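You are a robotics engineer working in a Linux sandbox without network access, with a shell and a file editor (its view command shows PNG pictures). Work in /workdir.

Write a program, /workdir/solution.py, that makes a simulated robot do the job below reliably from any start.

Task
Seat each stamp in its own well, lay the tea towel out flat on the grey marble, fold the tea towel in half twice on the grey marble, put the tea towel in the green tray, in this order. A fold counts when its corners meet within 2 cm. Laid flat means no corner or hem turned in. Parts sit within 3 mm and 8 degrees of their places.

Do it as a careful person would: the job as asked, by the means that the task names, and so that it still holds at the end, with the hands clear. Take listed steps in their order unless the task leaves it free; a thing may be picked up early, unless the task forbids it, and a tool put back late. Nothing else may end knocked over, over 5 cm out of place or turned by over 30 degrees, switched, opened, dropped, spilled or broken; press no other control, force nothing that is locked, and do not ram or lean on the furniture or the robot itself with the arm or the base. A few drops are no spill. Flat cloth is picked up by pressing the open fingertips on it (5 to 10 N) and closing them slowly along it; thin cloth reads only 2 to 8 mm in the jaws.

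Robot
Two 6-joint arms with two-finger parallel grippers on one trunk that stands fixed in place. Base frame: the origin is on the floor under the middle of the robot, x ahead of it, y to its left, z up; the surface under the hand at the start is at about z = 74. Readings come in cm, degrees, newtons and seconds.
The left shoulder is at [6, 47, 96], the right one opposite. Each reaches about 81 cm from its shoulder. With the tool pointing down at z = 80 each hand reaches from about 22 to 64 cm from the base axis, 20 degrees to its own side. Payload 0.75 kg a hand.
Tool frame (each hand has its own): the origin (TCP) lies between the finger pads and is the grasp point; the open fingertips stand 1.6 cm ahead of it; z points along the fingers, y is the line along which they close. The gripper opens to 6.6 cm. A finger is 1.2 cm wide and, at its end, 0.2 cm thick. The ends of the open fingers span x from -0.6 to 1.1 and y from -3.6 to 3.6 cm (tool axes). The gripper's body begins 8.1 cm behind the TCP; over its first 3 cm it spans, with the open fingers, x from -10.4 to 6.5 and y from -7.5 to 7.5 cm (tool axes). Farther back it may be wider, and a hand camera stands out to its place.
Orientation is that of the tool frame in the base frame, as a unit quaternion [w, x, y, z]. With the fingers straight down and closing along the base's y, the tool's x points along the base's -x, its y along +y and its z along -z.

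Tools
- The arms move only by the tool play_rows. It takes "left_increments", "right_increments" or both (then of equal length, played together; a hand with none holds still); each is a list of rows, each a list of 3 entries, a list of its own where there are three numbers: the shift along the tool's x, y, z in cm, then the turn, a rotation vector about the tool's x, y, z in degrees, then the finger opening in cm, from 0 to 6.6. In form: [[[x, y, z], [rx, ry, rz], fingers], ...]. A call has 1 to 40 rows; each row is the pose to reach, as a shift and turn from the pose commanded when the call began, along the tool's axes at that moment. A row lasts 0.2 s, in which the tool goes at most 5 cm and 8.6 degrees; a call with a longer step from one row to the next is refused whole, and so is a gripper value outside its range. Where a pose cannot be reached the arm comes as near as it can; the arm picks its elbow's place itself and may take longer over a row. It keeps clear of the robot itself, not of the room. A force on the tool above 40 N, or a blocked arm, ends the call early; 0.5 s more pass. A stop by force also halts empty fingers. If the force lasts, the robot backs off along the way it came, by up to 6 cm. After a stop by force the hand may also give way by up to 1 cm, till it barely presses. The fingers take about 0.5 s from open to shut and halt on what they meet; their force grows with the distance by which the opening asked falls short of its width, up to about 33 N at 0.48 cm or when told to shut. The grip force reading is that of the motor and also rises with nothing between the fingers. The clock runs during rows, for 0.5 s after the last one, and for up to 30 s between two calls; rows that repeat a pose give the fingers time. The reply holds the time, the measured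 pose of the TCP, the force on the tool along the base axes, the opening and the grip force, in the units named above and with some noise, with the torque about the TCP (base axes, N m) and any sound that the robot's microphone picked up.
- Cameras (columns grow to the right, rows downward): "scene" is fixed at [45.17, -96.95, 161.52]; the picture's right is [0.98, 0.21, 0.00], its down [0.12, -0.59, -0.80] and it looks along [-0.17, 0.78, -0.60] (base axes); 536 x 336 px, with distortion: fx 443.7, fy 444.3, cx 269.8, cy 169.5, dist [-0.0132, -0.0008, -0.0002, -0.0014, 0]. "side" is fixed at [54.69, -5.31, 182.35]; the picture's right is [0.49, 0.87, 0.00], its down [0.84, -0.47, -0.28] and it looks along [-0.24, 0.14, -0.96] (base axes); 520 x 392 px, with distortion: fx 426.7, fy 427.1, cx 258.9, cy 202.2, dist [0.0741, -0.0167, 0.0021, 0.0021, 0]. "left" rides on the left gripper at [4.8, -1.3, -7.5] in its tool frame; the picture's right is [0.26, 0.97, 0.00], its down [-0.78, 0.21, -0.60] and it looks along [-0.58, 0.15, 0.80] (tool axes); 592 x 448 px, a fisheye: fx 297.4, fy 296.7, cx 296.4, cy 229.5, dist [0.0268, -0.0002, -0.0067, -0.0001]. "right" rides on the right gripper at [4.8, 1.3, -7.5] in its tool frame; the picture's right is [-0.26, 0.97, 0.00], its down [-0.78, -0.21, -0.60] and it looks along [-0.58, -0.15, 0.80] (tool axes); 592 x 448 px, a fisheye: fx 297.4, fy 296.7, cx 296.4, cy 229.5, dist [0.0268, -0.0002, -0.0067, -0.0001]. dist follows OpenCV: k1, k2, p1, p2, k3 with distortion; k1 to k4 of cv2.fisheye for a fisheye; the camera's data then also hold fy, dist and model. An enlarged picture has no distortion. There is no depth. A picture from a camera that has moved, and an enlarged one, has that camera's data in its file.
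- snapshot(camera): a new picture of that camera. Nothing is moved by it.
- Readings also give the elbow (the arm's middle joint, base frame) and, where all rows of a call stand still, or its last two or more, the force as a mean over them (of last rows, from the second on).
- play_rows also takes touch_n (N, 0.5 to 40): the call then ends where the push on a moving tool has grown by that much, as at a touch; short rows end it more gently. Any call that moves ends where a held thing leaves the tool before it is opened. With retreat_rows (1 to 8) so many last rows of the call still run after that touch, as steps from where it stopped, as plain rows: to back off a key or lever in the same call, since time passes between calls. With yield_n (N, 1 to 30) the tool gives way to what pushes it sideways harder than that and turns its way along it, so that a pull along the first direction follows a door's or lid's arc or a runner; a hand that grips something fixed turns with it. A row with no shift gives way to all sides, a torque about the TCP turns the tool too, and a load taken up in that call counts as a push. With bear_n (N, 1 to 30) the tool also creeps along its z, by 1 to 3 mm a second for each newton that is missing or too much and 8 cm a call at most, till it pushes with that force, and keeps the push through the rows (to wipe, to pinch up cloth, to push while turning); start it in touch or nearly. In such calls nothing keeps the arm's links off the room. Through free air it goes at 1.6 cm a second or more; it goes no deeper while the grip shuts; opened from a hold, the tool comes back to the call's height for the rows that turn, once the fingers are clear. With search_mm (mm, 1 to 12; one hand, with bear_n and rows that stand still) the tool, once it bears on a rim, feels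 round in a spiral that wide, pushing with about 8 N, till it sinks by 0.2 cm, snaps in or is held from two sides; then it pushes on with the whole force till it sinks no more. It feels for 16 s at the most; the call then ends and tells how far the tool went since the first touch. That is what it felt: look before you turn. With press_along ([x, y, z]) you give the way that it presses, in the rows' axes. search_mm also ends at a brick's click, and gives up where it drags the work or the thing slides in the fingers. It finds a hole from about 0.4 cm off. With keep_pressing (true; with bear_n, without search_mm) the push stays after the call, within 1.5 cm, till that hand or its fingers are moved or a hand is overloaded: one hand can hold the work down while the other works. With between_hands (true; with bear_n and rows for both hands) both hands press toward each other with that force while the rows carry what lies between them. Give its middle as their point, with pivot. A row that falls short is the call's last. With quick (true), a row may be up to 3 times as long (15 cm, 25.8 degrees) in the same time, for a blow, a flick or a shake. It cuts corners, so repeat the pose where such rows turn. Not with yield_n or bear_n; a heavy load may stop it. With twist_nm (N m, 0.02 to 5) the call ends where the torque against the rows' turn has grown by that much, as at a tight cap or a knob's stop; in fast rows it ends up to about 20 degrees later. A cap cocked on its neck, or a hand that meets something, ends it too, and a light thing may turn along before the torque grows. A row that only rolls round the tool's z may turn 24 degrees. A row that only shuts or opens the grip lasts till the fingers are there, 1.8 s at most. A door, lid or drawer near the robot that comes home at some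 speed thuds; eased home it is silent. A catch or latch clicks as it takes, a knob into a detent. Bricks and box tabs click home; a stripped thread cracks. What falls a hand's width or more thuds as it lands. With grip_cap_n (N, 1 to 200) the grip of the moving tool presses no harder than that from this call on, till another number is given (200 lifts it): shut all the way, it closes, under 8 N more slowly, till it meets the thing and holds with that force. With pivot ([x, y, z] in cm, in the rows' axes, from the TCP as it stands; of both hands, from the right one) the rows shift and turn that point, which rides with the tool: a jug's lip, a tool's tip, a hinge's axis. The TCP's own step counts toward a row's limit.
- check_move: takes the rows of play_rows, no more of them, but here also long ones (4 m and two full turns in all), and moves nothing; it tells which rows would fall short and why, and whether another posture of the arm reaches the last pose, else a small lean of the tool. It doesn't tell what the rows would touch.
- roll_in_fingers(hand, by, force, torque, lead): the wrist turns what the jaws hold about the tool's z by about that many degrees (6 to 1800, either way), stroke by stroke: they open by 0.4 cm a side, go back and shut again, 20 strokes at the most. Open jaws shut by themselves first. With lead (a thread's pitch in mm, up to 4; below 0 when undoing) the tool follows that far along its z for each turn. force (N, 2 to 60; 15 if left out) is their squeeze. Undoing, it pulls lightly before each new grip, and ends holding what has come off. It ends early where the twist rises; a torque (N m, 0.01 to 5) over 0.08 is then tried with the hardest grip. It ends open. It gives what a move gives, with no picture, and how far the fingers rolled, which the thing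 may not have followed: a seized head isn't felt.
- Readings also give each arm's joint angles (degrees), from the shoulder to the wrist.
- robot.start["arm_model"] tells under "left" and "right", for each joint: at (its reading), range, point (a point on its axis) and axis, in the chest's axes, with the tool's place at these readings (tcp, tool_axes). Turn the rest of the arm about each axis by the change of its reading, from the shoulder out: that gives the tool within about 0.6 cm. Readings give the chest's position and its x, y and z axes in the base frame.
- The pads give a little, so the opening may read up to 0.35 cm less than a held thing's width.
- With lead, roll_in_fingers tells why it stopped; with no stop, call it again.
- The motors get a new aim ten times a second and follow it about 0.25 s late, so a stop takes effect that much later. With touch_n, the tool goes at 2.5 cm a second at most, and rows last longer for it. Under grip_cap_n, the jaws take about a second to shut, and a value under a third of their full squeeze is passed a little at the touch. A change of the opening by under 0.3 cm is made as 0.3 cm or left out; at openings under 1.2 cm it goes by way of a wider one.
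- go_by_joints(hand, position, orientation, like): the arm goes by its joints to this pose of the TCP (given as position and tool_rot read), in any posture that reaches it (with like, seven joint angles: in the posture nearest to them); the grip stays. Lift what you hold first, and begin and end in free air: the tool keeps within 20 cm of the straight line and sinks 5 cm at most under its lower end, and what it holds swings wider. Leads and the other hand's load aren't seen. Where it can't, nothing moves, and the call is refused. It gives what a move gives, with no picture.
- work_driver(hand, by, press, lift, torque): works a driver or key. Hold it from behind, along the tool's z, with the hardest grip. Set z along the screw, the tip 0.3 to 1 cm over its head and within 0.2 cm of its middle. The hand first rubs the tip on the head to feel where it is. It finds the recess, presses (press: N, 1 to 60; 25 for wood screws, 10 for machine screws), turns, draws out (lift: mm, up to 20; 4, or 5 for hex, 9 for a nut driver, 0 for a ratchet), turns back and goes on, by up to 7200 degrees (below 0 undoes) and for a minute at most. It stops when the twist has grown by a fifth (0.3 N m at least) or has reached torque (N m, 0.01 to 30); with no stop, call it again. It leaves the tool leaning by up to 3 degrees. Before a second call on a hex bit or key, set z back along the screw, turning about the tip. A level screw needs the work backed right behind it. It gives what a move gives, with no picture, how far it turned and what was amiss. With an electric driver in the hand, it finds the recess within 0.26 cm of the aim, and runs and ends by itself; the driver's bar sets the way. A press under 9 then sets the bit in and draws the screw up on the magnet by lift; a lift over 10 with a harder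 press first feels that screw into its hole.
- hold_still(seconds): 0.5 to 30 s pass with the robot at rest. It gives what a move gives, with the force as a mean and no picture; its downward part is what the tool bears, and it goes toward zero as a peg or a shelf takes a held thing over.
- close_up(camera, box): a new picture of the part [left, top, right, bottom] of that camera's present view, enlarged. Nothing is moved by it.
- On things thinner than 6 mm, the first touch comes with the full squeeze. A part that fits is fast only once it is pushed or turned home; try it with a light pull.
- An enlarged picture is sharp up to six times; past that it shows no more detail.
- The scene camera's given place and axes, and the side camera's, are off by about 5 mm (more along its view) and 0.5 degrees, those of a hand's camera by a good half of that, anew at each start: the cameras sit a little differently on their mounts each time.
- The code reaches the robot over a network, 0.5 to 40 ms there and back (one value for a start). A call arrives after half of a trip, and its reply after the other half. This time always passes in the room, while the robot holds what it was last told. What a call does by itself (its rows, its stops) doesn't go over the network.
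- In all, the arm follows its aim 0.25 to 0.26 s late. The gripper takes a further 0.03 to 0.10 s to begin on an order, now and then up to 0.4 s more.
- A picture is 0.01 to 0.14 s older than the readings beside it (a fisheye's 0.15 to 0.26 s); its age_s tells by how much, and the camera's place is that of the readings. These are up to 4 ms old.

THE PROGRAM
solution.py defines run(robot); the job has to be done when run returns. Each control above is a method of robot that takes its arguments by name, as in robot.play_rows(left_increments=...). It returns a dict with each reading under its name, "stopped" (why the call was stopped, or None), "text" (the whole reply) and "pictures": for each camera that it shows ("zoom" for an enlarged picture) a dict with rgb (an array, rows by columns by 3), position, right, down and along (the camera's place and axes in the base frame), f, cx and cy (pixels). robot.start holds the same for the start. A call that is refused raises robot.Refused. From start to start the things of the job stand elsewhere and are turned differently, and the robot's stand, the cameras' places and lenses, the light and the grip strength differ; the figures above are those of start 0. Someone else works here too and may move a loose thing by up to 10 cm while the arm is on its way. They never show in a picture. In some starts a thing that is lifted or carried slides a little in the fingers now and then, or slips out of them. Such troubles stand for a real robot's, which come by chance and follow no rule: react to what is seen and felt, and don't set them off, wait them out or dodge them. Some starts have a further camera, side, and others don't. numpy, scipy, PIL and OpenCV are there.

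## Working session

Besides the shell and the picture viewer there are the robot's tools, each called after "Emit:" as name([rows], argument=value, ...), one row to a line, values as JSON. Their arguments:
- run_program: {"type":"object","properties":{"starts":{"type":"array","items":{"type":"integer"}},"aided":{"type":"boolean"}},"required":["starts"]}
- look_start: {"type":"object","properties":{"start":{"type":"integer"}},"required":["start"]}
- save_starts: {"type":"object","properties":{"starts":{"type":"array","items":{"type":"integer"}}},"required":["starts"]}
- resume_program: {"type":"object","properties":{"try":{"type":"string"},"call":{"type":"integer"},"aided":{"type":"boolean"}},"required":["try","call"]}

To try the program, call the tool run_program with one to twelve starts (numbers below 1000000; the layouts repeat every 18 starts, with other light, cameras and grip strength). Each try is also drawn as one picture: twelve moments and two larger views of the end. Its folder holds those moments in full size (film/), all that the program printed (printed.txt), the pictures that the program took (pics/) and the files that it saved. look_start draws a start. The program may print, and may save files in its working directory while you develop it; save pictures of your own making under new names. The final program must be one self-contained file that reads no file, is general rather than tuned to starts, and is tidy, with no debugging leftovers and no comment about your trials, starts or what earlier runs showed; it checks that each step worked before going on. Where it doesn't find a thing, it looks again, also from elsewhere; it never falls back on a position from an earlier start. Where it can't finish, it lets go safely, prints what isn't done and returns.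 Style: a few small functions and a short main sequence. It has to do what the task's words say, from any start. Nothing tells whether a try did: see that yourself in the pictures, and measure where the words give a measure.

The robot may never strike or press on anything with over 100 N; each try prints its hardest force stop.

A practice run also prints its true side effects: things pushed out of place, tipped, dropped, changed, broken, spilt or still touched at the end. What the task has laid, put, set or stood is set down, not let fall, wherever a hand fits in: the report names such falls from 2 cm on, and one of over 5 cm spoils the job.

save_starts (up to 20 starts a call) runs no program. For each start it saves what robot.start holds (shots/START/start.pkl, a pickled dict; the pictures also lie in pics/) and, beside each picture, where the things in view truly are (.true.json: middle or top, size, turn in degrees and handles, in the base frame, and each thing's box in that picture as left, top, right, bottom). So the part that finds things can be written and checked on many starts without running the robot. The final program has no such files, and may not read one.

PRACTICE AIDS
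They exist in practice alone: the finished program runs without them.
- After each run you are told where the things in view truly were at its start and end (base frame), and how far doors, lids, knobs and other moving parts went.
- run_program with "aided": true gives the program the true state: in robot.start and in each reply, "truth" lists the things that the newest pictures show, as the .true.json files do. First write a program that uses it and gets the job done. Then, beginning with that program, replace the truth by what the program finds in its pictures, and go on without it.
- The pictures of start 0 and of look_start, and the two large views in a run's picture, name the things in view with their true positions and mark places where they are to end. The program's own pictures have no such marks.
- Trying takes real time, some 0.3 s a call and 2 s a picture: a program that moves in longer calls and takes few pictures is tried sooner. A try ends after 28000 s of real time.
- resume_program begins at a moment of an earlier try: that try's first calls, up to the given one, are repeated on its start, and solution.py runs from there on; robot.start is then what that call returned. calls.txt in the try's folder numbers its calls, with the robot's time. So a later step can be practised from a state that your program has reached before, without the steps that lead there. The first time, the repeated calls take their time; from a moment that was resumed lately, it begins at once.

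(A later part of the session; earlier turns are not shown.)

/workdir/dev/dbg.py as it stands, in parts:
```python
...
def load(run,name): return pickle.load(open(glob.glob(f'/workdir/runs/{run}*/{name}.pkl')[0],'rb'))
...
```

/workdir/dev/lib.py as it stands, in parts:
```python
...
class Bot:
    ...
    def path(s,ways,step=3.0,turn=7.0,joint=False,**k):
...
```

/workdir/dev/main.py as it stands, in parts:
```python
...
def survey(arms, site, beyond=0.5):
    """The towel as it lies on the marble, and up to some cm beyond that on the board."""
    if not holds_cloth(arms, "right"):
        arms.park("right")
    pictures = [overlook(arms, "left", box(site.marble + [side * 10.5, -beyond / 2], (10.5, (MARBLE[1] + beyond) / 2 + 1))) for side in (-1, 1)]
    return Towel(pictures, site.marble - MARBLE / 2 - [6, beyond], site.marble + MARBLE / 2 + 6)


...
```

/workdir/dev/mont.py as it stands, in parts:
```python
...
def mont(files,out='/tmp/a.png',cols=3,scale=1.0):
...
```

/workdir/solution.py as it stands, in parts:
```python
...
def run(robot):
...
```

```bash
cd /workdir; python3 dev/brief.py runs/076_start* | cut -c1-420
```

```text
runs/076_start54 
  !PULL [[(31.5, 29, 38), (22, 20, 24), (14, 9, 10)]] FORCE [7]
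  
  66s SURVEY 0.24 mis18.61 18.61 z[0.0,0.0,0.0,2.7] | 
  !unseated []
  
  331s SURVEY 0.24 mis18.61 18.61 z[0.0,0.0,0.0,2.7] | pull_off_tray L:c0@2.7/w3.4/l1 ok[0.28]; 0.77,1,30; trail R:c2@4.1/w3.4/l1 ok[0.27]; span45.3; R:c1@1.3/w3.4/l9 
  !note: 437.0 play_rows ['stopped in row 4 (right hand): the held thing left the tool; the commanded pose is now
  MISS[0.0]; R:c1@2.1/w4.2/l8 ok[0.18]; 0.81,-1,54; EDGE True span40.6; 
  481s SURVEY 0.93 mis1.03 12.21 z[0.0,2.9,1.4,0.0] | END 481 /991
runs/076_start55 
  !PULL [[(31.5, 29, 38), (22, 20, 24), (14, 9, 10)]] FORCE [7]
  
  65s SURVEY 0.21 mis18.8 18.8 z[0.0,0.0,0.0,1.5] | 
  73s SURVEY 0.21 mis18.7 18.7 z[0.0,0.0,0.0,1.5] | L:c0@2.7/w3.4/l0 ok[0.23]; 0.84,1,30; trail R:c2@3.7/w3.4/l9 ok[0.26]; span45.5; R:c1@0.9/w3.4/l34 ok[0.26]; 0.74,-1,48; EDGE True span40.6; 
  209s SURVEY 0.88 mis2.77 10.96 z[0.0,0.0,0.4,0.0] | L:c0@2.0/w3.4/l0 MISS[0.03]; L:c0@1.3/w4.2/l0 ok[0.2]; 0.82,1,-90; trail R:c2@3.3/w3.4/l1 ok[0.26]; span45.0; R:c1@1.2/w3.4/l24 ok[0.26]; 0.9,-1,60; EDGE True span40.9; 
  354s SURVEY 0.92 mis1.43 11.07 z[0.2,0.0,0.0,0.1] | END 354 /946
runs/076_start56 
  !PULL [[(34.5, 30, 42), (28, 25.5, 32), (21, 18, 20), (14, 9, 8)]] FORCE [7]
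  
  65s SURVEY 0.2 mis16.35 16.35 z[0.0,0.0,0.0,2.5] | 
  73s SURVEY 0.2 mis16.46 16.28 z[0.0,0.0,0.0,2.5] | L:c2@0.8/w3.4/l1 ok[0.26]; 0.79,1,-126; trail R:c0@4.8/w3.4/l13 ok[0.19]; span45.5; R:c0@9.6/w3.4/l36 ok[0.29]; 0.46,-1,48; EDGE True span40.8; 
  205s SURVEY 0.63 mis10.19 10.79 z[1.8,0.0,0.2,0.0] | none; L:c2@6.8/w5.5/l1 MISS[0.0]; 
  !the towel could not be picked up; starting anew
  
  235s SURVEY 0.62 mis8.3 11.0 z[1.8,0.0,0.1,0.0] | 
  !FAILED Trouble('the towel could not be laid flat')
  END 235 /542
runs/076_start57 
  !PULL [[(34.5, 30, 42), (28, 25.5, 32), (21, 18, 20), (14, 9, 8)]] FORCE [7]
  
  66s SURVEY 0.21 mis17.96 17.96 z[0.0,0.0,0.0,0.0] | 
  73s SURVEY 0.21 mis17.97 17.97 z[0.0,0.0,0.0,0.0] | L:c0@2.4/w3.4/l1 ok[0.24]; 0.78,1,36; trail R:c2@3.5/w3.4/l1 ok[0.24]; span45.3; R:c1@0.5/w3.4/l3 ok[0.22]; 0.73,-1,48; EDGE True span40.7; 
  210s SURVEY 0.97 mis1.18 12.19 z[0.8,0.0,0.9,0.0] | 
  !middle line {'left': array([54.63, 13.26]), 'right': array([28.58, 14.13])}
  slide 
  233s SURVEY 0.98 mis8.07 12.7 z[0.6,0.0,1.0,0.0] | 
  !middle line {'left': array([54.33, 12.86]), 'right': array([28.09, 11.46])}
  L:c3@19.7/w3.4/l7 ok[0.24]; R:c0@20.0/w3.4/l21 ok[0.2]; 
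  296s FOLDED sides [31.51 19.73 30.89 21.07] misfit 1.74 MAX 31.4 01/23 0.6 0.7 03/12 30.8 31.4 L:c3@22.3/w6.4/l1 ok[0.29]; R:c3@12.3/w6.4/l9 ok[0.35]; 
  351s FOLDED sides [19.94 17.8  21.81 14.08] misfit 2.08 MAX 4.8 01/23 2.6 1.8 03/12 3.3 2.2 
  ![364.2s/1072s] shut left at [40.01 12.87 76.14] off [-0.01 -0.08  0.23] F[-14.9, 7.4, 6.3] gap 0.31 q[ 31  58 
  
  !shut [[26.7,0.9,74.4],[24.7,2.5,74.3],[23.8,4.5,74.4],[25.4,3.8,74.9]] 77.0 MAX 4.6 01/23 2.6 1.8 03/12 3.2 2.
  ok[0.29]; 
  !end [[50.7,48.9,74.7],[49.4,47.2,74.7],[47.5,46.1,75.0],[47.9,47.8,75.5]] 78.3 MAX 4.3 01/23 2.1 1.8 03/12 3.1
  
  !tray  None
  END 365 /1076
runs/076_start59 
  !PULL [[(31.5, 29, 38), (22, 20, 24), (14, 9, 10)]] FORCE [7]
  
  64s SURVEY 0.23 mis20.4 20.4 z[0.0,0.0,0.0,0.1] | 
  71s SURVEY 0.23 mis20.48 20.48 z[0.0,0.0,0.0,0.1] | L:c0@2.7/w3.4/l1 ok[0.25]; 0.83,1,36; trail R:c2@3.3/w3.4/l1 ok[0.22]; span45.1; R:c1@1.1/w3.4/l5 ok[0.28]; 0.78,-1,60; EDGE True span40.3; 
  209s SURVEY 0.97 mis1.23 12.11 z[0.6,0.0,0.0,0.0] | 
  !middle line {'left': array([54.02, 13.15]), 'right': array([28.25, 14.15])}
  slide 
  232s SURVEY 0.97 mis8.31 12.57 z[0.0,0.0,0.0,0.0] | 
  !middle line {'left': array([54.06, 12.83]), 'right': array([27.75, 11.46])}
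  L:c3@19.5/w3.4/l5 ok[0.22]; R:c0@20.1/w3.4/l21 ok[0.19]; 
  285s FOLDED sides [31.36 20.4  30.8  20.83] misfit 1.23 MAX 31.6 01/23 0.7 0.5 03/12 30.8 31.6 L:c3@22.1/w6.4/l1 ok[0.34]; R:c3@11.7/w6.4/l10 ok[0.78]; 
  338s FOLDED sides [21.75 16.9  19.58 14.17] misfit 2.29 MAX 16.9 01/23 15.0 5.3 03/12 5.0 15.4 
  ![350.9s/925s] shut left at [39.51 15.05 76.04] off [ 0.14 -0.1   0.13] F[-13.8, 7.1, 4.2] gap 0.31 q[ 31  57  
  
  !shut [[29.9,2.2,74.1],[38.8,14.4,74.1],[24.2,9.1,74.1],[25.4,4.2,74.1]] 78.3 MAX 16.8 01/23 15.1 5.0 03/12 4.9
  ok[0.31]; 
  !end [[53.6,43.0,75.5],[41.7,37.5,75.6],[40.6,31.9,74.6],[52.9,43.6,75.1]] 78.5 MAX 17.1 01/23 13.1 17.0 03/12 
  
  !tray  None
  END 352 /930
runs/076_start61 
  !PULL [[(34.5, 30, 42), (28, 25.5, 32), (21, 18, 20), (14, 9, 8)]] FORCE [10]
  
  64s SURVEY 0.2 mis20.76 20.76 z[0.0,0.0,0.0,4.0] | 
  72s SURVEY 0.2 mis20.76 20.76 z[0.0,0.0,0.0,4.0] | L:c0@1.6/w3.4/l1 ok[0.2]; 0.83,1,24; trail R:c2@6.0/w3.4/l1 MISS[0.04]; R:c2@6.4/w4.4/l1 
  !note: 156.3 play_rows ['stopped in row 4 (right hand): the held thing left the tool; the commanded pose is now
  MISS[0.0]; R:c2@2.2/w5.4/l1 ok[0.31]; span45.7; R:c1@0.7/w3.4/l5 ok[0.2]; 0.82,-1,60; EDGE True span40.9; 
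  243s SURVEY 0.97 mis1.27 12.31 z[0.8,0.0,0.7,0.0] | 
  !middle line {'left': array([56.02, 12.41]), 'right': array([29.84, 13.58])}
  slide 
  265s SURVEY 0.97 mis1.07 12.31 z[0.5,0.0,0.5,0.0] | 
  !middle line {'left': array([55.69, 11.97]), 'right': array([29.31, 10.81])}
  L:c2@20.0/w3.4/l13 ok[0.2]; R:c1@20.2/w3.4/l21 ok[0.2]; 
  328s FOLDED sides [30.71 19.89 31.11 20.89] misfit 1.62 MAX 30.8 01/23 0.7 0.5 03/12 30.8 30.7 L:c2@23.4/w6.4/l1 ok[0.74]; 
  !note: 345.8 play_rows ['right hand out of reach, approached as far as the arm can: row 1 (row 1: the arm would
  R:c3@12.3/w6.4/l13 ok[0.35]; 
  384s FOLDED sides [20.28 16.19 21.44 15.4 ] misfit 1.36 MAX 3.1 01/23 1.1 0.8 03/12 2.2 2.8 
  ![397.7s/1063s] shut left at [41.33 10.58 76.16] off [ 0.11 -0.05  0.26] F[-14.5, 7.5, 6.2] gap 0.31 q[ 32  58 
  
  !shut [[25.5,2.0,74.1],[24.7,2.7,74.4],[26.6,0.7,74.4],[26.9,0.5,75.1]] 76.2 MAX 3.2 01/23 1.1 0.8 03/12 2.3 2.
  ok[0.31]; 
  !end [[50.9,40.3,74.5],[50.3,39.5,74.8],[52.1,41.6,74.8],[52.2,41.9,75.5]] 76.5 MAX 3.1 01/23 1.0 0.8 03/12 2.3
  
  !tray  None
  END 399 /1067
runs/076_start62 
  !PULL [[(34.5, 30, 42), (28, 25.5, 32), (21, 18, 20), (14, 9, 8)]] FORCE [10]
  
  63s SURVEY 0.21 mis16.19 16.19 z[0.0,0.0,0.0,2.9] | 
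  70s SURVEY 0.21 mis15.95 15.95 z[0.0,0.0,0.0,2.9] | L:c2@2.1/w3.4/l1 ok[0.24]; 0.84,1,-108; trail R:c0@6.9/w3.4/l11 ok[0.27]; span44.7; EDGE False 
  164s SURVEY 0.6 mis10.87 10.07 z[1.2,0.0,2.7,0.1] | L:c1@2.2/w3.4/l1 ok[0.19]; 0.74,1,-54; trail R:c3@4.8/w3.4/l1 ok[0.16]; span45.3; R:c0@2.0/w3.4/l0 ok[0.27]; 0.88,-1,48; EDGE True span40.1; 
  290s SURVEY 0.98 mis0.88 12.13 z[1.7,0.7,0.0,0.5] | 
  !middle line {'left': array([55.44,  2.1 ]), 'right': array([29.2 ,  1.98])}
  slide 
  308s SURVEY 0.94 mis1.55 12.13 z[1.5,0.0,0.0,0.5] | 
  !middle line {'left': array([56.06,  7.16]), 'right': array([30.34,  2.87])}
  slide 
  324s SURVEY 0.92 mis3.35 12.3 z[1.5,0.0,0.0,0.5] | 
  !middle line {'left': array([56.45,  9.75]), 'right': array([31.28,  3.34])}
  slide 
  339s SURVEY 0.91 mis3.97 12.34 z[1.5,0.0,0.0,0.5] | 
  !middle line {'left': array([56.4 , 10.53]), 'right': array([31.52,  3.45])}
  slide 
  354s SURVEY 0.9 mis4.37 12.38 z[1.5,0.0,0.1,0.5] | 
  !middle line {'left': array([56.42, 11.06]), 'right': array([31.65,  3.52])}
  slide 
  370s SURVEY 0.9 mis4.61 12.39 z[1.5,0.0,0.1,0.5] | 
  !FAILED Trouble('the towel could not be brought into reach')
  END 370 /880
runs/076_start63 
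  !PULL [[(34.5, 30, 42), (28, 25.5, 32), (21, 18, 20), (14, 9, 8)]] FORCE [10]
  
  64s SURVEY 0.2 mis17.3 17.3 z[0.0,0.0,0.0,3.3] | 
  72s SURVEY 0.2 mis16.99 16.99 z[0.0,0.0,0.0,3.3] | L:c2@1.7/w3.4/l1 ok[0.26]; 0.73,1,-108; trail R:c0@4.5/w3.4/l11 ok[0.31]; span44.9; EDGE False 
  167s SURVEY 0.56 mis8.93 13.29 z[1.9,0.3,2.9,0.0] | L:c1@1.7/w3.4/l1 ok[0.19]; 0.72,1,-48; trail R:c3@4.4/w3.4/l1 ok[0.19]; span45.5; R:c0@2.4/w3.4/l5 ok[0.29]; 0.89,-1,54; EDGE True span40.4; 
  293s SURVEY 0.95 mis0.85 12.39 z[2.1,0.5,0.0,0.7] | 
  !middle line {'left': array([55.12, 11.74]), 'right': array([28.86, 12.64])}
  slide 
  316s SURVEY 0.94 mis1.03 12.64 z[1.9,0.3,0.0,0.7] | 
  !middle line {'left': array([54.81, 11.58]), 'right': array([28.69, 10.71])}
  L:c3@20.2/w3.4/l11 ok[0.26]; R:c0@20.0/w3.4/l19 ok[0.24]; 
  379s FOLDED sides [31.29 20.75 33.04 21.01] misfit 2.18 MAX 32.7 01/23 1.7 1.1 03/12 31.7 31.6 L:c3@22.2/w6.4/l1 ok[0.29]; R:c1@12.7/w6.4/l9 ok[0.36]; 
  432s FOLDED sides [22.1  17.85 19.67 15.96] misfit 2.11 MAX 4.1 01/23 4.1 1.2 03/12 2.8 1.5 
  ![445.7s/1220s] shut left at [41.1  12.22 76.2 ] off [ 0.16 -0.12  0.29] F[-16.3, 8.3, 6.9] gap 0.29 q[ 31  58 
  
  !shut [[23.5,4.0,74.2],[27.2,2.3,74.1],[26.5,1.6,74.1],[26.2,2.7,74.1]] 77.3 MAX 4.1 01/23 4.1 1.1 03/12 3.0 1.
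  ok[0.24]; 
  !end [[49.8,40.0,74.8],[50.9,43.7,74.5],[51.5,43.6,74.5],[50.4,42.9,74.6]] 77.3 MAX 4.0 01/23 3.9 1.3 03/12 3.0
  
  !tray  {'centre': [39.4, 48.3, 75.1], 'yaw': -84.0, 'tilt': 0, 'foot_top_z': [74.0, 76.2]}
  END 447 /1225
runs/076_start64 
  !PULL [[(31.5, 29, 38), (22, 20, 24), (14, 9, 10)]] FORCE [10]
  
  64s SURVEY 0.21 mis17.79 15.36 z[0.0,0.0,0.0,3.4] | 
  72s SURVEY 0.21 mis17.78 15.83 z[0.0,0.0,0.0,3.4] | L:c2@0.5/w3.4/l0 ok[0.24]; 0.8,1,-120; trail R:c0@5.8/w3.4/l19 ok[0.24]; span44.4; EDGE False 
  167s SURVEY 0.58 mis14.31 10.3 z[1.1,0.0,1.8,1.4] | L:c1@1.6/w3.4/l0 
  !note: 184.9 play_rows ['stopped in row 3 (left hand): the held thing left the tool; the commanded pose is now 
  MISS[0.0]; L:c1@1.3/w4.2/l1 MISS[0.0]; L:c1@1.3/w5.0/l1 ok[0.24]; 0.9,1,-66; trail R:c3@2.8/w3.4/l11 ok[0.17]; span45.3; R:c0@2.4/w3.4/l6 ok[0.22]; 0.83,-1,48; EDGE True span39.3; 
  332s SURVEY 0.93 mis1.58 12.07 z[0.2,1.1,0.0,0.0] | 
  !FAILED Trouble('the towel could not be laid flat')
  END 332 /856
runs/076_start66 
  !PULL [[(31.5, 29, 38), (22, 20, 24), (14, 9, 10)]] FORCE [10]
  
  64s SURVEY 0.21 mis20.12 20.12 z[0.0,0.0,0.0,1.3] | 
  72s SURVEY 0.21 mis19.99 19.99 z[0.0,0.0,0.0,1.3] | L:c2@0.7/w3.4/l1 ok[0.25]; 0.82,1,-132; trail R:c0@5.0/w3.4/l13 ok[0.23]; span45.4; EDGE False 
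  162s SURVEY 0.55 mis11.37 11.37 z[0.1,0.0,2.7,0.0] | L:c1@1.9/w3.4/l1 ok[0.28]; 0.75,1,-42; trail R:c3@4.4/w3.4/l5 ok[0.23]; span45.6; R:c0@2.4/w3.4/l5 ok[0.28]; 0.88,-1,54; EDGE True span40.2; 
  295s SURVEY 0.97 mis0.95 12.56 z[0.3,1.5,0.2,0.2] | 
  !middle line {'left': array([55.83, 11.82]), 'right': array([29.53, 12.37])}
  slide 
  316s SURVEY 0.96 mis1.01 12.62 z[0.3,0.6,0.1,0.1] | 
  !middle line {'left': array([55.61, 11.73]), 'right': array([29.53, 11.06])}
  L:c3@20.2/w3.4/l13 ok[0.23]; R:c1@20.8/w3.4/l23 ok[0.25]; 
  379s FOLDED sides [31.22 20.84 31.57 20.97] misfit 1.05 MAX 31.7 01/23 0.9 0.5 03/12 31.7 30.5 L:c3@22.8/w6.4/l1 ok[0.35]; R:c1@12.3/w6.4/l9 ok[0.41]; 
  440s FOLDED sides [20.88 16.84 20.84 15.67] misfit 1.67 MAX 2.7 01/23 2.2 2.3 03/12 0.9 0.5 
  ![453.4s/1179s] shut left at [40.99 11.97 76.26] off [ 0.04 -0.18  0.36] F[-12.5, 8.6, 7.3] gap 0.3 q[ 31  59  
  
  !shut [[24.4,3.1,74.2],[26.5,2.5,74.4],[26.0,2.6,74.5],[24.2,4.0,74.2]] 76.4 MAX 2.8 01/23 2.2 2.3 03/12 0.9 0.
  ok[0.3]; 
  !end [[49.5,39.4,74.7],[50.0,40.8,74.8],[50.0,41.3,74.9],[48.7,39.5,74.8]] 76.3 MAX 2.2 01/23 1.5 2.2 03/12 0.8
  
  !tray  {'centre': [40.0, 47.9, 75.1], 'yaw': -93.0, 'tilt': 0, 'foot_top_z': [74.0, 76.2]}
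  END 454 /1182
runs/076_start69 
  !PULL [[(31.5, 29, 38), (22, 20, 24), (14, 9, 10)]] FORCE [10]
  
  66s SURVEY 0.2 mis16.97 15.2 z[0.0,0.0,0.0,3.1] | 
  74s SURVEY 0.2 mis17.01 15.57 z[0.0,0.0,0.0,3.1] | L:c2@0.6/w3.4/l1 ok[0.3]; 0.9,1,-120; trail R:c0@4.9/w3.4/l7 ok[0.22]; span45.2; EDGE False 
  164s SURVEY 0.58 mis19.0 19.0 z[1.4,0.0,2.2,0.1] | L:c1@0.7/w3.4/l1 ok[0.18]; 0.69,1,-42; trail R:c3@4.9/w3.4/l1 ok[0.26]; span45.5; EDGE False 
  265s SURVEY 0.57 mis10.67 10.67 z[0.0,3.0,0.1,3.0] | 
  !FAILED Trouble('the towel could not be laid flat')
  END 265 /666
runs/076_start71 
  !PULL [[(34.5, 30, 42), (28, 25.5, 32), (21, 18, 20), (14, 9, 8)]] FORCE [7]
  
  65s SURVEY 0.21 mis17.55 17.55 z[0.0,0.1,0.0,2.4] | 
  72s SURVEY 0.21 mis17.72 17.72 z[0.0,0.1,0.0,2.4] | L:c2@0.8/w3.4/l0 ok[0.37]; 0.78,1,-108; trail R:c0@5.2/w3.4/l11 ok[0.23]; span45.6; EDGE False 
  172s SURVEY 0.58 mis32.36 32.36 z[0.9,0.0,1.3,0.0] | L:c1@0.8/w3.4/l1 ok[0.23]; 0.71,1,-42; trail R:c3@4.9/w3.4/l3 ok[0.23]; span45.6; EDGE False 
  268s SURVEY 0.54 mis27.71 27.71 z[0.1,0.5,0.2,2.8] | 
  !FAILED Trouble('the towel could not be laid flat')
  END 268 /671
```

```bash
cd /workdir; F=""; for s in 56 62 63 64 66 69 71 57 59 61; do F="$F $(ls runs/076_start$s/dbg/*take_long_edge.jpg)"; done; python3 - $F <<'E'
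import sys,cv2,numpy as np
sys.path.insert(0,'dev'); from mont import mont
ims=[]
for f in sys.argv[1:]:
    im=cv2.imread(f)[...,::-1].copy(); cv2.putText(im,f.split('start')[1][:2]+'/'+f.split('/')[-1][:3],(2,14),0,0.5,(255,0,0),2); ims.append(im)
mont(ims,cols=6,scale=1.0)
E
```

```text
(no output)
```

View /tmp/a.png

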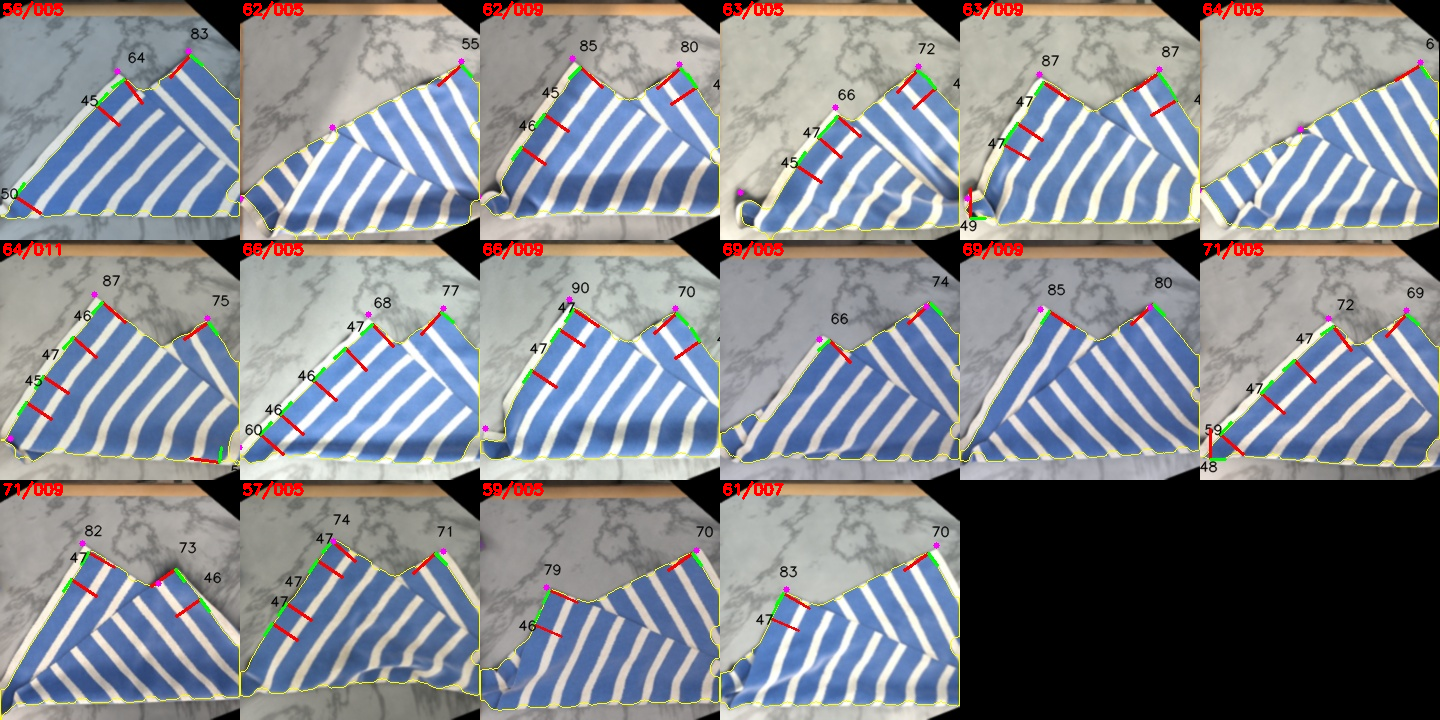

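```bash
cd /workdir; cat > dev/lab.py <<'E'
import sys,cv2,numpy as np
sys.path.insert(0,'/workdir/dev'); from mont import mont
ims=[]
for f in sys.argv[3:]:
    im=cv2.imread(f)[...,::-1].copy(); im=cv2.resize(im,None,fx=float(sys.argv[2]),fy=float(sys.argv[2]),interpolation=cv2.INTER_CUBIC); cv2.putText(im,f.split('start')[1].split('/')[0]+'/'+f.split('/')[-1][:3],(2,14),0,0.5,(255,0,0),2); ims.append(im)
mont(ims,cols=int(sys.argv[1]))
E
F=""; for s in 56 62 63 64 66 69 71 55 57 59 61 54; do F="$F $(ls runs/076_start$s/dbg/*take_corner.jpg | head -1)"; done; python3 dev/lab.py 6 1.3 $F
```

```text
(no output)
```

View /tmp/a.png

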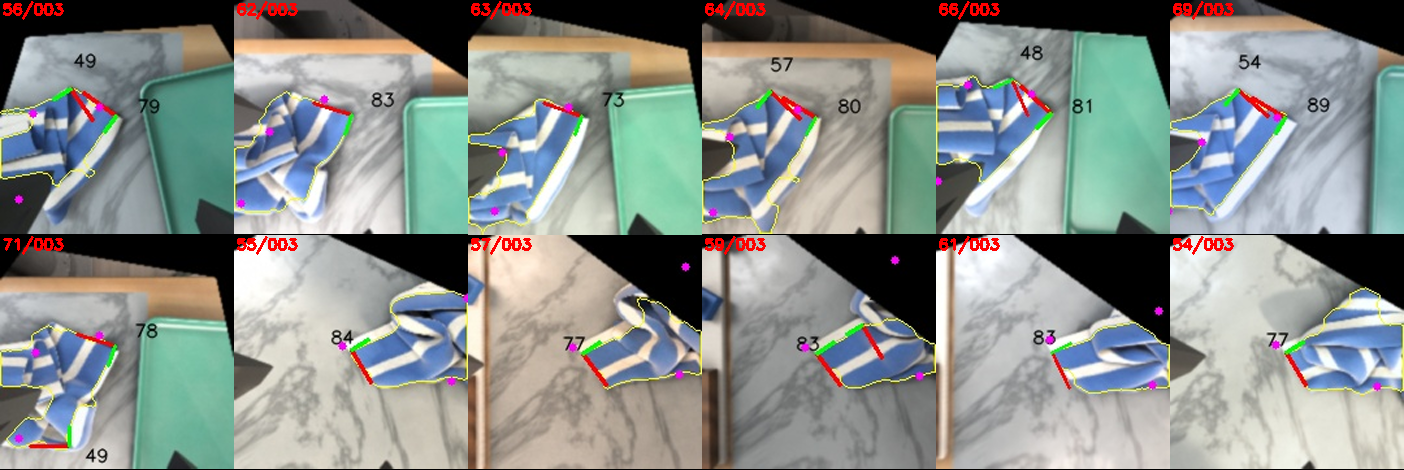

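```bash
cd /workdir; python3 - <<'E'
import glob,pickle,sys,subprocess
fs=[]
for s in (54,55,57,59,61,62,63,64,66):
    n=0
    for f in sorted(glob.glob(f'runs/076_start{s}/dbg/*survey.jpg')):
        t=pickle.load(open(f.split('_survey')[0]+'.pkl','rb'))['towel']
        if t and t['lies_open']>0.85 and (n<1 or (s in(55,57,62) and n<2)): fs.append(f); n+=1
subprocess.run(['python3','dev/lab.py','4','1.0']+fs)
E
```

```text
(no output)
```

View /tmp/a.png

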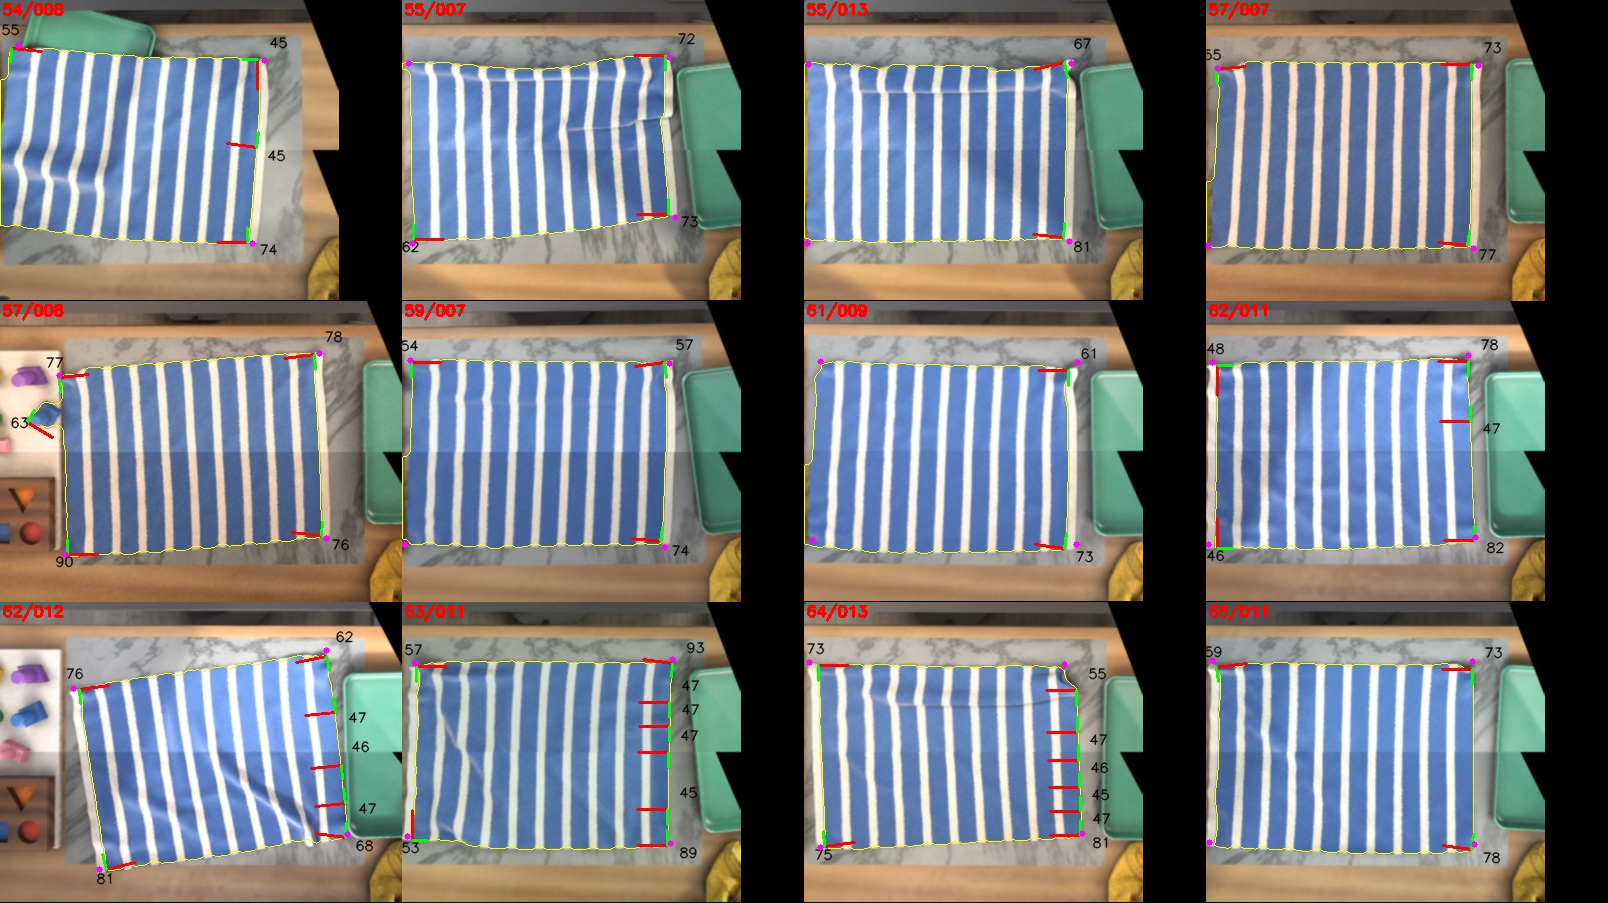

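```bash
cd /workdir; for s in 57 59 61 63 66; do echo == $s; sed -n '/CHECKPOINT flat/,/CHECKPOINT packet/p' runs/076_start$s/log.txt | grep -v "CHECK\|middle line\|survey\|see_folded" | sed 's/ top [0-9.]*//; s/\/[0-9]*\]/]/; s/nearest.*//' | cut -c1-250; done; F=""; for s in 57 59 61 63 66; do F="$F $(ls runs/076_start$s/dbg/*see_folded.jpg | head -1)"; done; for s in 57 59 61 63 66; do F="$F $(ls runs/076_start$s/dbg/*see_folded.jpg | tail -1)"; done; python3 dev/lab.py 5 1.25 $F
```

```text
== 57
[223s] slide right [28.58 14.13] [ 0.  -3.5] [[24.4,32.9,74.7],[28.0,-10.4,74.1],[57.9,-9.5,75.1],[55.2,34.1,74.1]] 0.98
[251s] pinch left spot [54.6 12.8] miss [ 0.  -0.1  0.2] lean 7 w 3.4 gap 0.24 roll -0.71 
[252s] lift left True [0.24] [[26.2,32.9,74.8],[28.3,-10.4,74.3],[59.1,-8.0,74.9],[57.0,32.2,74.1]] 0.94
[271s] pinch right spot [28.3 11.5] miss [0.  0.1 0.3] lean 21 w 3.4 gap 0.22 roll 0.84 
[272s] lift right True [0.2] [[25.2,30.9,74.5],[28.0,-9.2,74.2],[58.3,-8.0,75.0],[56.2,32.1,74.1]] 0.9
[290s] let_go left right [[26.2,-9.2,75.3],[26.7,-9.2,74.9],[25.7,22.2,74.1],[25.9,21.6,74.4]] 0.48
[309s] pinch left spot [45.7  7.8] miss [-0.1 -0.   0.2] lean 1 w 6.4 gap 0.62 roll -0.43 
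[311s] lift left True [0.29] [[28.2,-8.9,75.3],[28.7,-8.9,74.9],[28.2,22.2,74.1],[28.3,21.6,74.4]] 0.45
[328s] pinch right spot [28.4  7.1] miss [-0.  -0.   0.2] lean 9 w 6.4 gap 0.64 roll 0.63 
[329s] lift right True [0.35] [[25.3,-4.8,74.6],[26.5,-5.6,75.2],[27.5,20.1,74.1],[27.6,19.3,74.5]] 0.41
[344s] let_go left right [[26.3,0.9,74.4],[24.3,2.6,74.3],[23.3,4.6,74.3],[24.8,3.8,75.0]] 0.27
== 59
[222s] slide right [28.25 14.15] [ 0.  -3.5] [[24.1,32.5,74.1],[26.8,-10.4,74.1],[57.7,-9.6,74.1],[54.8,33.8,74.1]] 0.97
[245s] pinch left spot [54.2 12.6] miss [-0.  -0.1  0.2] lean 5 w 3.4 gap 0.22 roll -0.66 
[246s] lift left True [0.22] [[26.0,32.7,74.1],[27.3,-10.4,74.1],[58.7,-8.0,74.1],[56.9,31.9,74.1]] 0.94
[260s] pinch right spot [28.1 11.5] miss [-0.1 -0.   0.4] lean 21 w 3.4 gap 0.19 roll 0.56 
[261s] lift right True [0.19] [[25.0,30.9,74.1],[27.0,-9.4,74.1],[58.0,-8.1,74.1],[56.1,31.9,74.1]] 0.9
[279s] let_go left right [[26.1,-8.1,74.5],[26.7,-8.4,74.8],[27.7,23.2,74.1],[27.5,22.7,74.2]] 0.49
[302s] pinch left spot [46.8  8.1] miss [-0.   0.   0.2] lean 1 w 6.4 gap 0.37 roll -0.37 
[303s] lift left True [0.34] [[28.3,-7.8,74.4],[28.8,-8.1,74.7],[30.1,22.9,74.1],[29.8,22.3,74.2]] 0.45
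[315s] pinch right spot [29.1  8.1] miss [-0.1  0.   0.4] lean 10 w 6.4 gap 0.81 roll 0.75 
[316s] lift right True [0.78] [[26.0,-4.5,74.3],[26.8,-5.0,74.8],[28.9,20.7,74.1],[28.6,19.8,74.2]] 0.41
[331s] let_go left right [[29.4,2.0,74.2],[38.3,14.1,74.1],[23.7,9.1,74.1],[24.8,3.9,74.1]] 0.26
== 61
[255s] slide right [29.84 13.58] [ 0.  -3.5] [[24.7,32.4,74.6],[28.0,-10.2,74.1],[57.6,-9.3,74.6],[55.3,34.2,74.1]] 0.97
[283s] pinch left spot [55.8 11.9] miss [-0.2  0.1  0.1] lean 13 w 3.4 gap 0.31 roll -0.52 
[285s] lift left True [0.2] [[26.6,32.6,74.7],[28.6,-10.2,74.1],[59.0,-7.6,74.6],[57.1,32.5,74.1]] 0.94
[304s] pinch right spot [29.3 11. ] miss [0.  0.3 0.3] lean 21 w 3.4 gap 0.2 roll 0.94 
[304s] lift right True [0.2] [[25.4,31.1,74.2],[28.0,-9.0,74.1],[58.4,-7.4,74.7],[56.4,32.6,74.1]] 0.91
[322s] let_go left right [[27.2,-8.4,75.5],[27.9,-8.4,75.3],[28.1,22.3,74.1],[28.0,22.4,74.6]] 0.48
[342s] pinch left spot [47.9  6.8] miss [-0.  0.  0.] lean 1 w 6.4 gap 0.86 roll -0.57 
[342s] lift left True [0.74] [[29.6,-8.4,75.5],[30.2,-8.4,75.3],[30.0,22.0,74.1],[30.0,22.2,74.7]] 0.45
   note: 345.8 play_rows ['right hand out of reach, approached as far as the arm can: row 1 (row 1: the arm would meet the other arm; short by 1.2 cm and 4.0 degrees)']
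[357s] pinch right spot [30.6  7.2] miss [0.9 1.7 0.4] lean 13 w 6.4 gap 0.39 roll 12.37 
[358s] lift right True [0.35] [[26.8,-3.9,75.4],[27.4,-4.2,74.9],[29.0,20.9,74.1],[28.9,20.6,74.8]] 0.41
[378s] let_go left right [[25.0,2.0,74.1],[24.2,2.7,74.4],[26.1,0.7,74.4],[26.3,0.5,75.1]] 0.26
== 63
[306s] slide right [28.86 12.64] [ 0.  -2.5] [[27.5,-10.1,76.0],[24.6,32.7,74.4],[55.8,34.1,74.1],[56.0,-9.6,74.8]] 0.94
[334s] pinch left spot [55.  11.5] miss [-0.1 -0.1  0.2] lean 11 w 3.4 gap 0.29 roll -0.81 
[335s] lift left True [0.26] [[27.4,-10.1,75.8],[26.3,32.7,74.5],[57.6,32.2,74.1],[57.4,-8.5,74.8]] 0.91
[354s] pinch right spot [28.9 10.6] miss [-0.1  0.2  0.3] lean 19 w 3.4 gap 0.26 roll 0.56 
[355s] lift right True [0.24] [[26.6,-9.0,75.6],[25.8,31.1,74.2],[57.4,32.1,74.1],[57.3,-8.5,74.7]] 0.9
[373s] let_go left right [[28.2,-10.3,74.1],[26.8,-9.3,74.4],[25.8,22.3,74.1],[26.3,21.3,74.1]] 0.51
[391s] pinch left spot [45.7  6.9] miss [-0.  -0.2  0.2] lean 1 w 6.4 gap 0.29 roll -0.89 
[392s] lift left True [0.29] [[30.0,-10.0,74.1],[28.5,-9.1,74.4],[28.4,22.3,74.1],[28.6,21.2,74.1]] 0.45
[405s] pinch right spot [27.8  6. ] miss [0.  0.3 0.1] lean 9 w 6.4 gap 0.36 roll 1.32 
[406s] lift right True [0.36] [[28.4,-8.4,74.1],[26.5,-6.5,74.2],[26.5,19.8,74.1],[27.5,19.8,74.1]] 0.43
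[426s] let_go left right [[22.9,4.2,74.2],[26.5,2.3,74.1],[25.2,1.5,74.1],[25.3,2.7,74.1]] 0.27
== 66
[307s] slide right [29.53 12.37] [ 0. -2.] [[26.7,-10.4,74.4],[25.6,32.6,74.7],[56.2,34.0,74.2],[56.7,-10.0,74.2]] 0.96
[334s] pinch left spot [55.7 11.7] miss [-0.1  0.   0.3] lean 13 w 3.4 gap 0.23 roll -0.38 
[335s] lift left True [0.23] [[26.8,-10.4,74.4],[26.9,32.7,74.7],[57.5,32.4,74.1],[58.1,-8.3,74.3]] 0.94
[354s] pinch right spot [29.6 11. ] miss [-0.   0.5  0.5] lean 23 w 3.4 gap 0.28 roll 1.46 
[355s] lift right True [0.25] [[26.4,-9.1,74.4],[26.6,32.0,74.7],[57.5,32.3,74.2],[57.7,-8.5,74.3]] 0.92
[373s] let_go left right [[27.4,-9.7,74.5],[27.2,-8.9,74.8],[26.2,21.6,74.3],[26.5,22.0,74.1]] 0.5
[395s] pinch left spot [46.2  7.3] miss [ 0.1 -0.2  0.2] lean 1 w 6.4 gap 0.37 roll -0.87 
[396s] lift left True [0.35] [[29.6,-9.3,74.5],[29.5,-8.5,74.9],[28.1,21.2,74.2],[28.4,21.5,74.1]] 0.44
[413s] pinch right spot [28.3  6.7] miss [-0.2  0.1  0.3] lean 9 w 6.4 gap 0.48 roll 0.94 
[414s] lift right True [0.41] [[27.6,-6.7,74.5],[27.5,-5.8,74.9],[27.0,19.7,74.1],[27.9,20.8,74.1]] 0.42
[434s] let_go left right [[24.2,3.2,74.2],[26.3,2.6,74.3],[25.8,2.6,74.4],[24.1,4.1,74.2]] 0.26
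```

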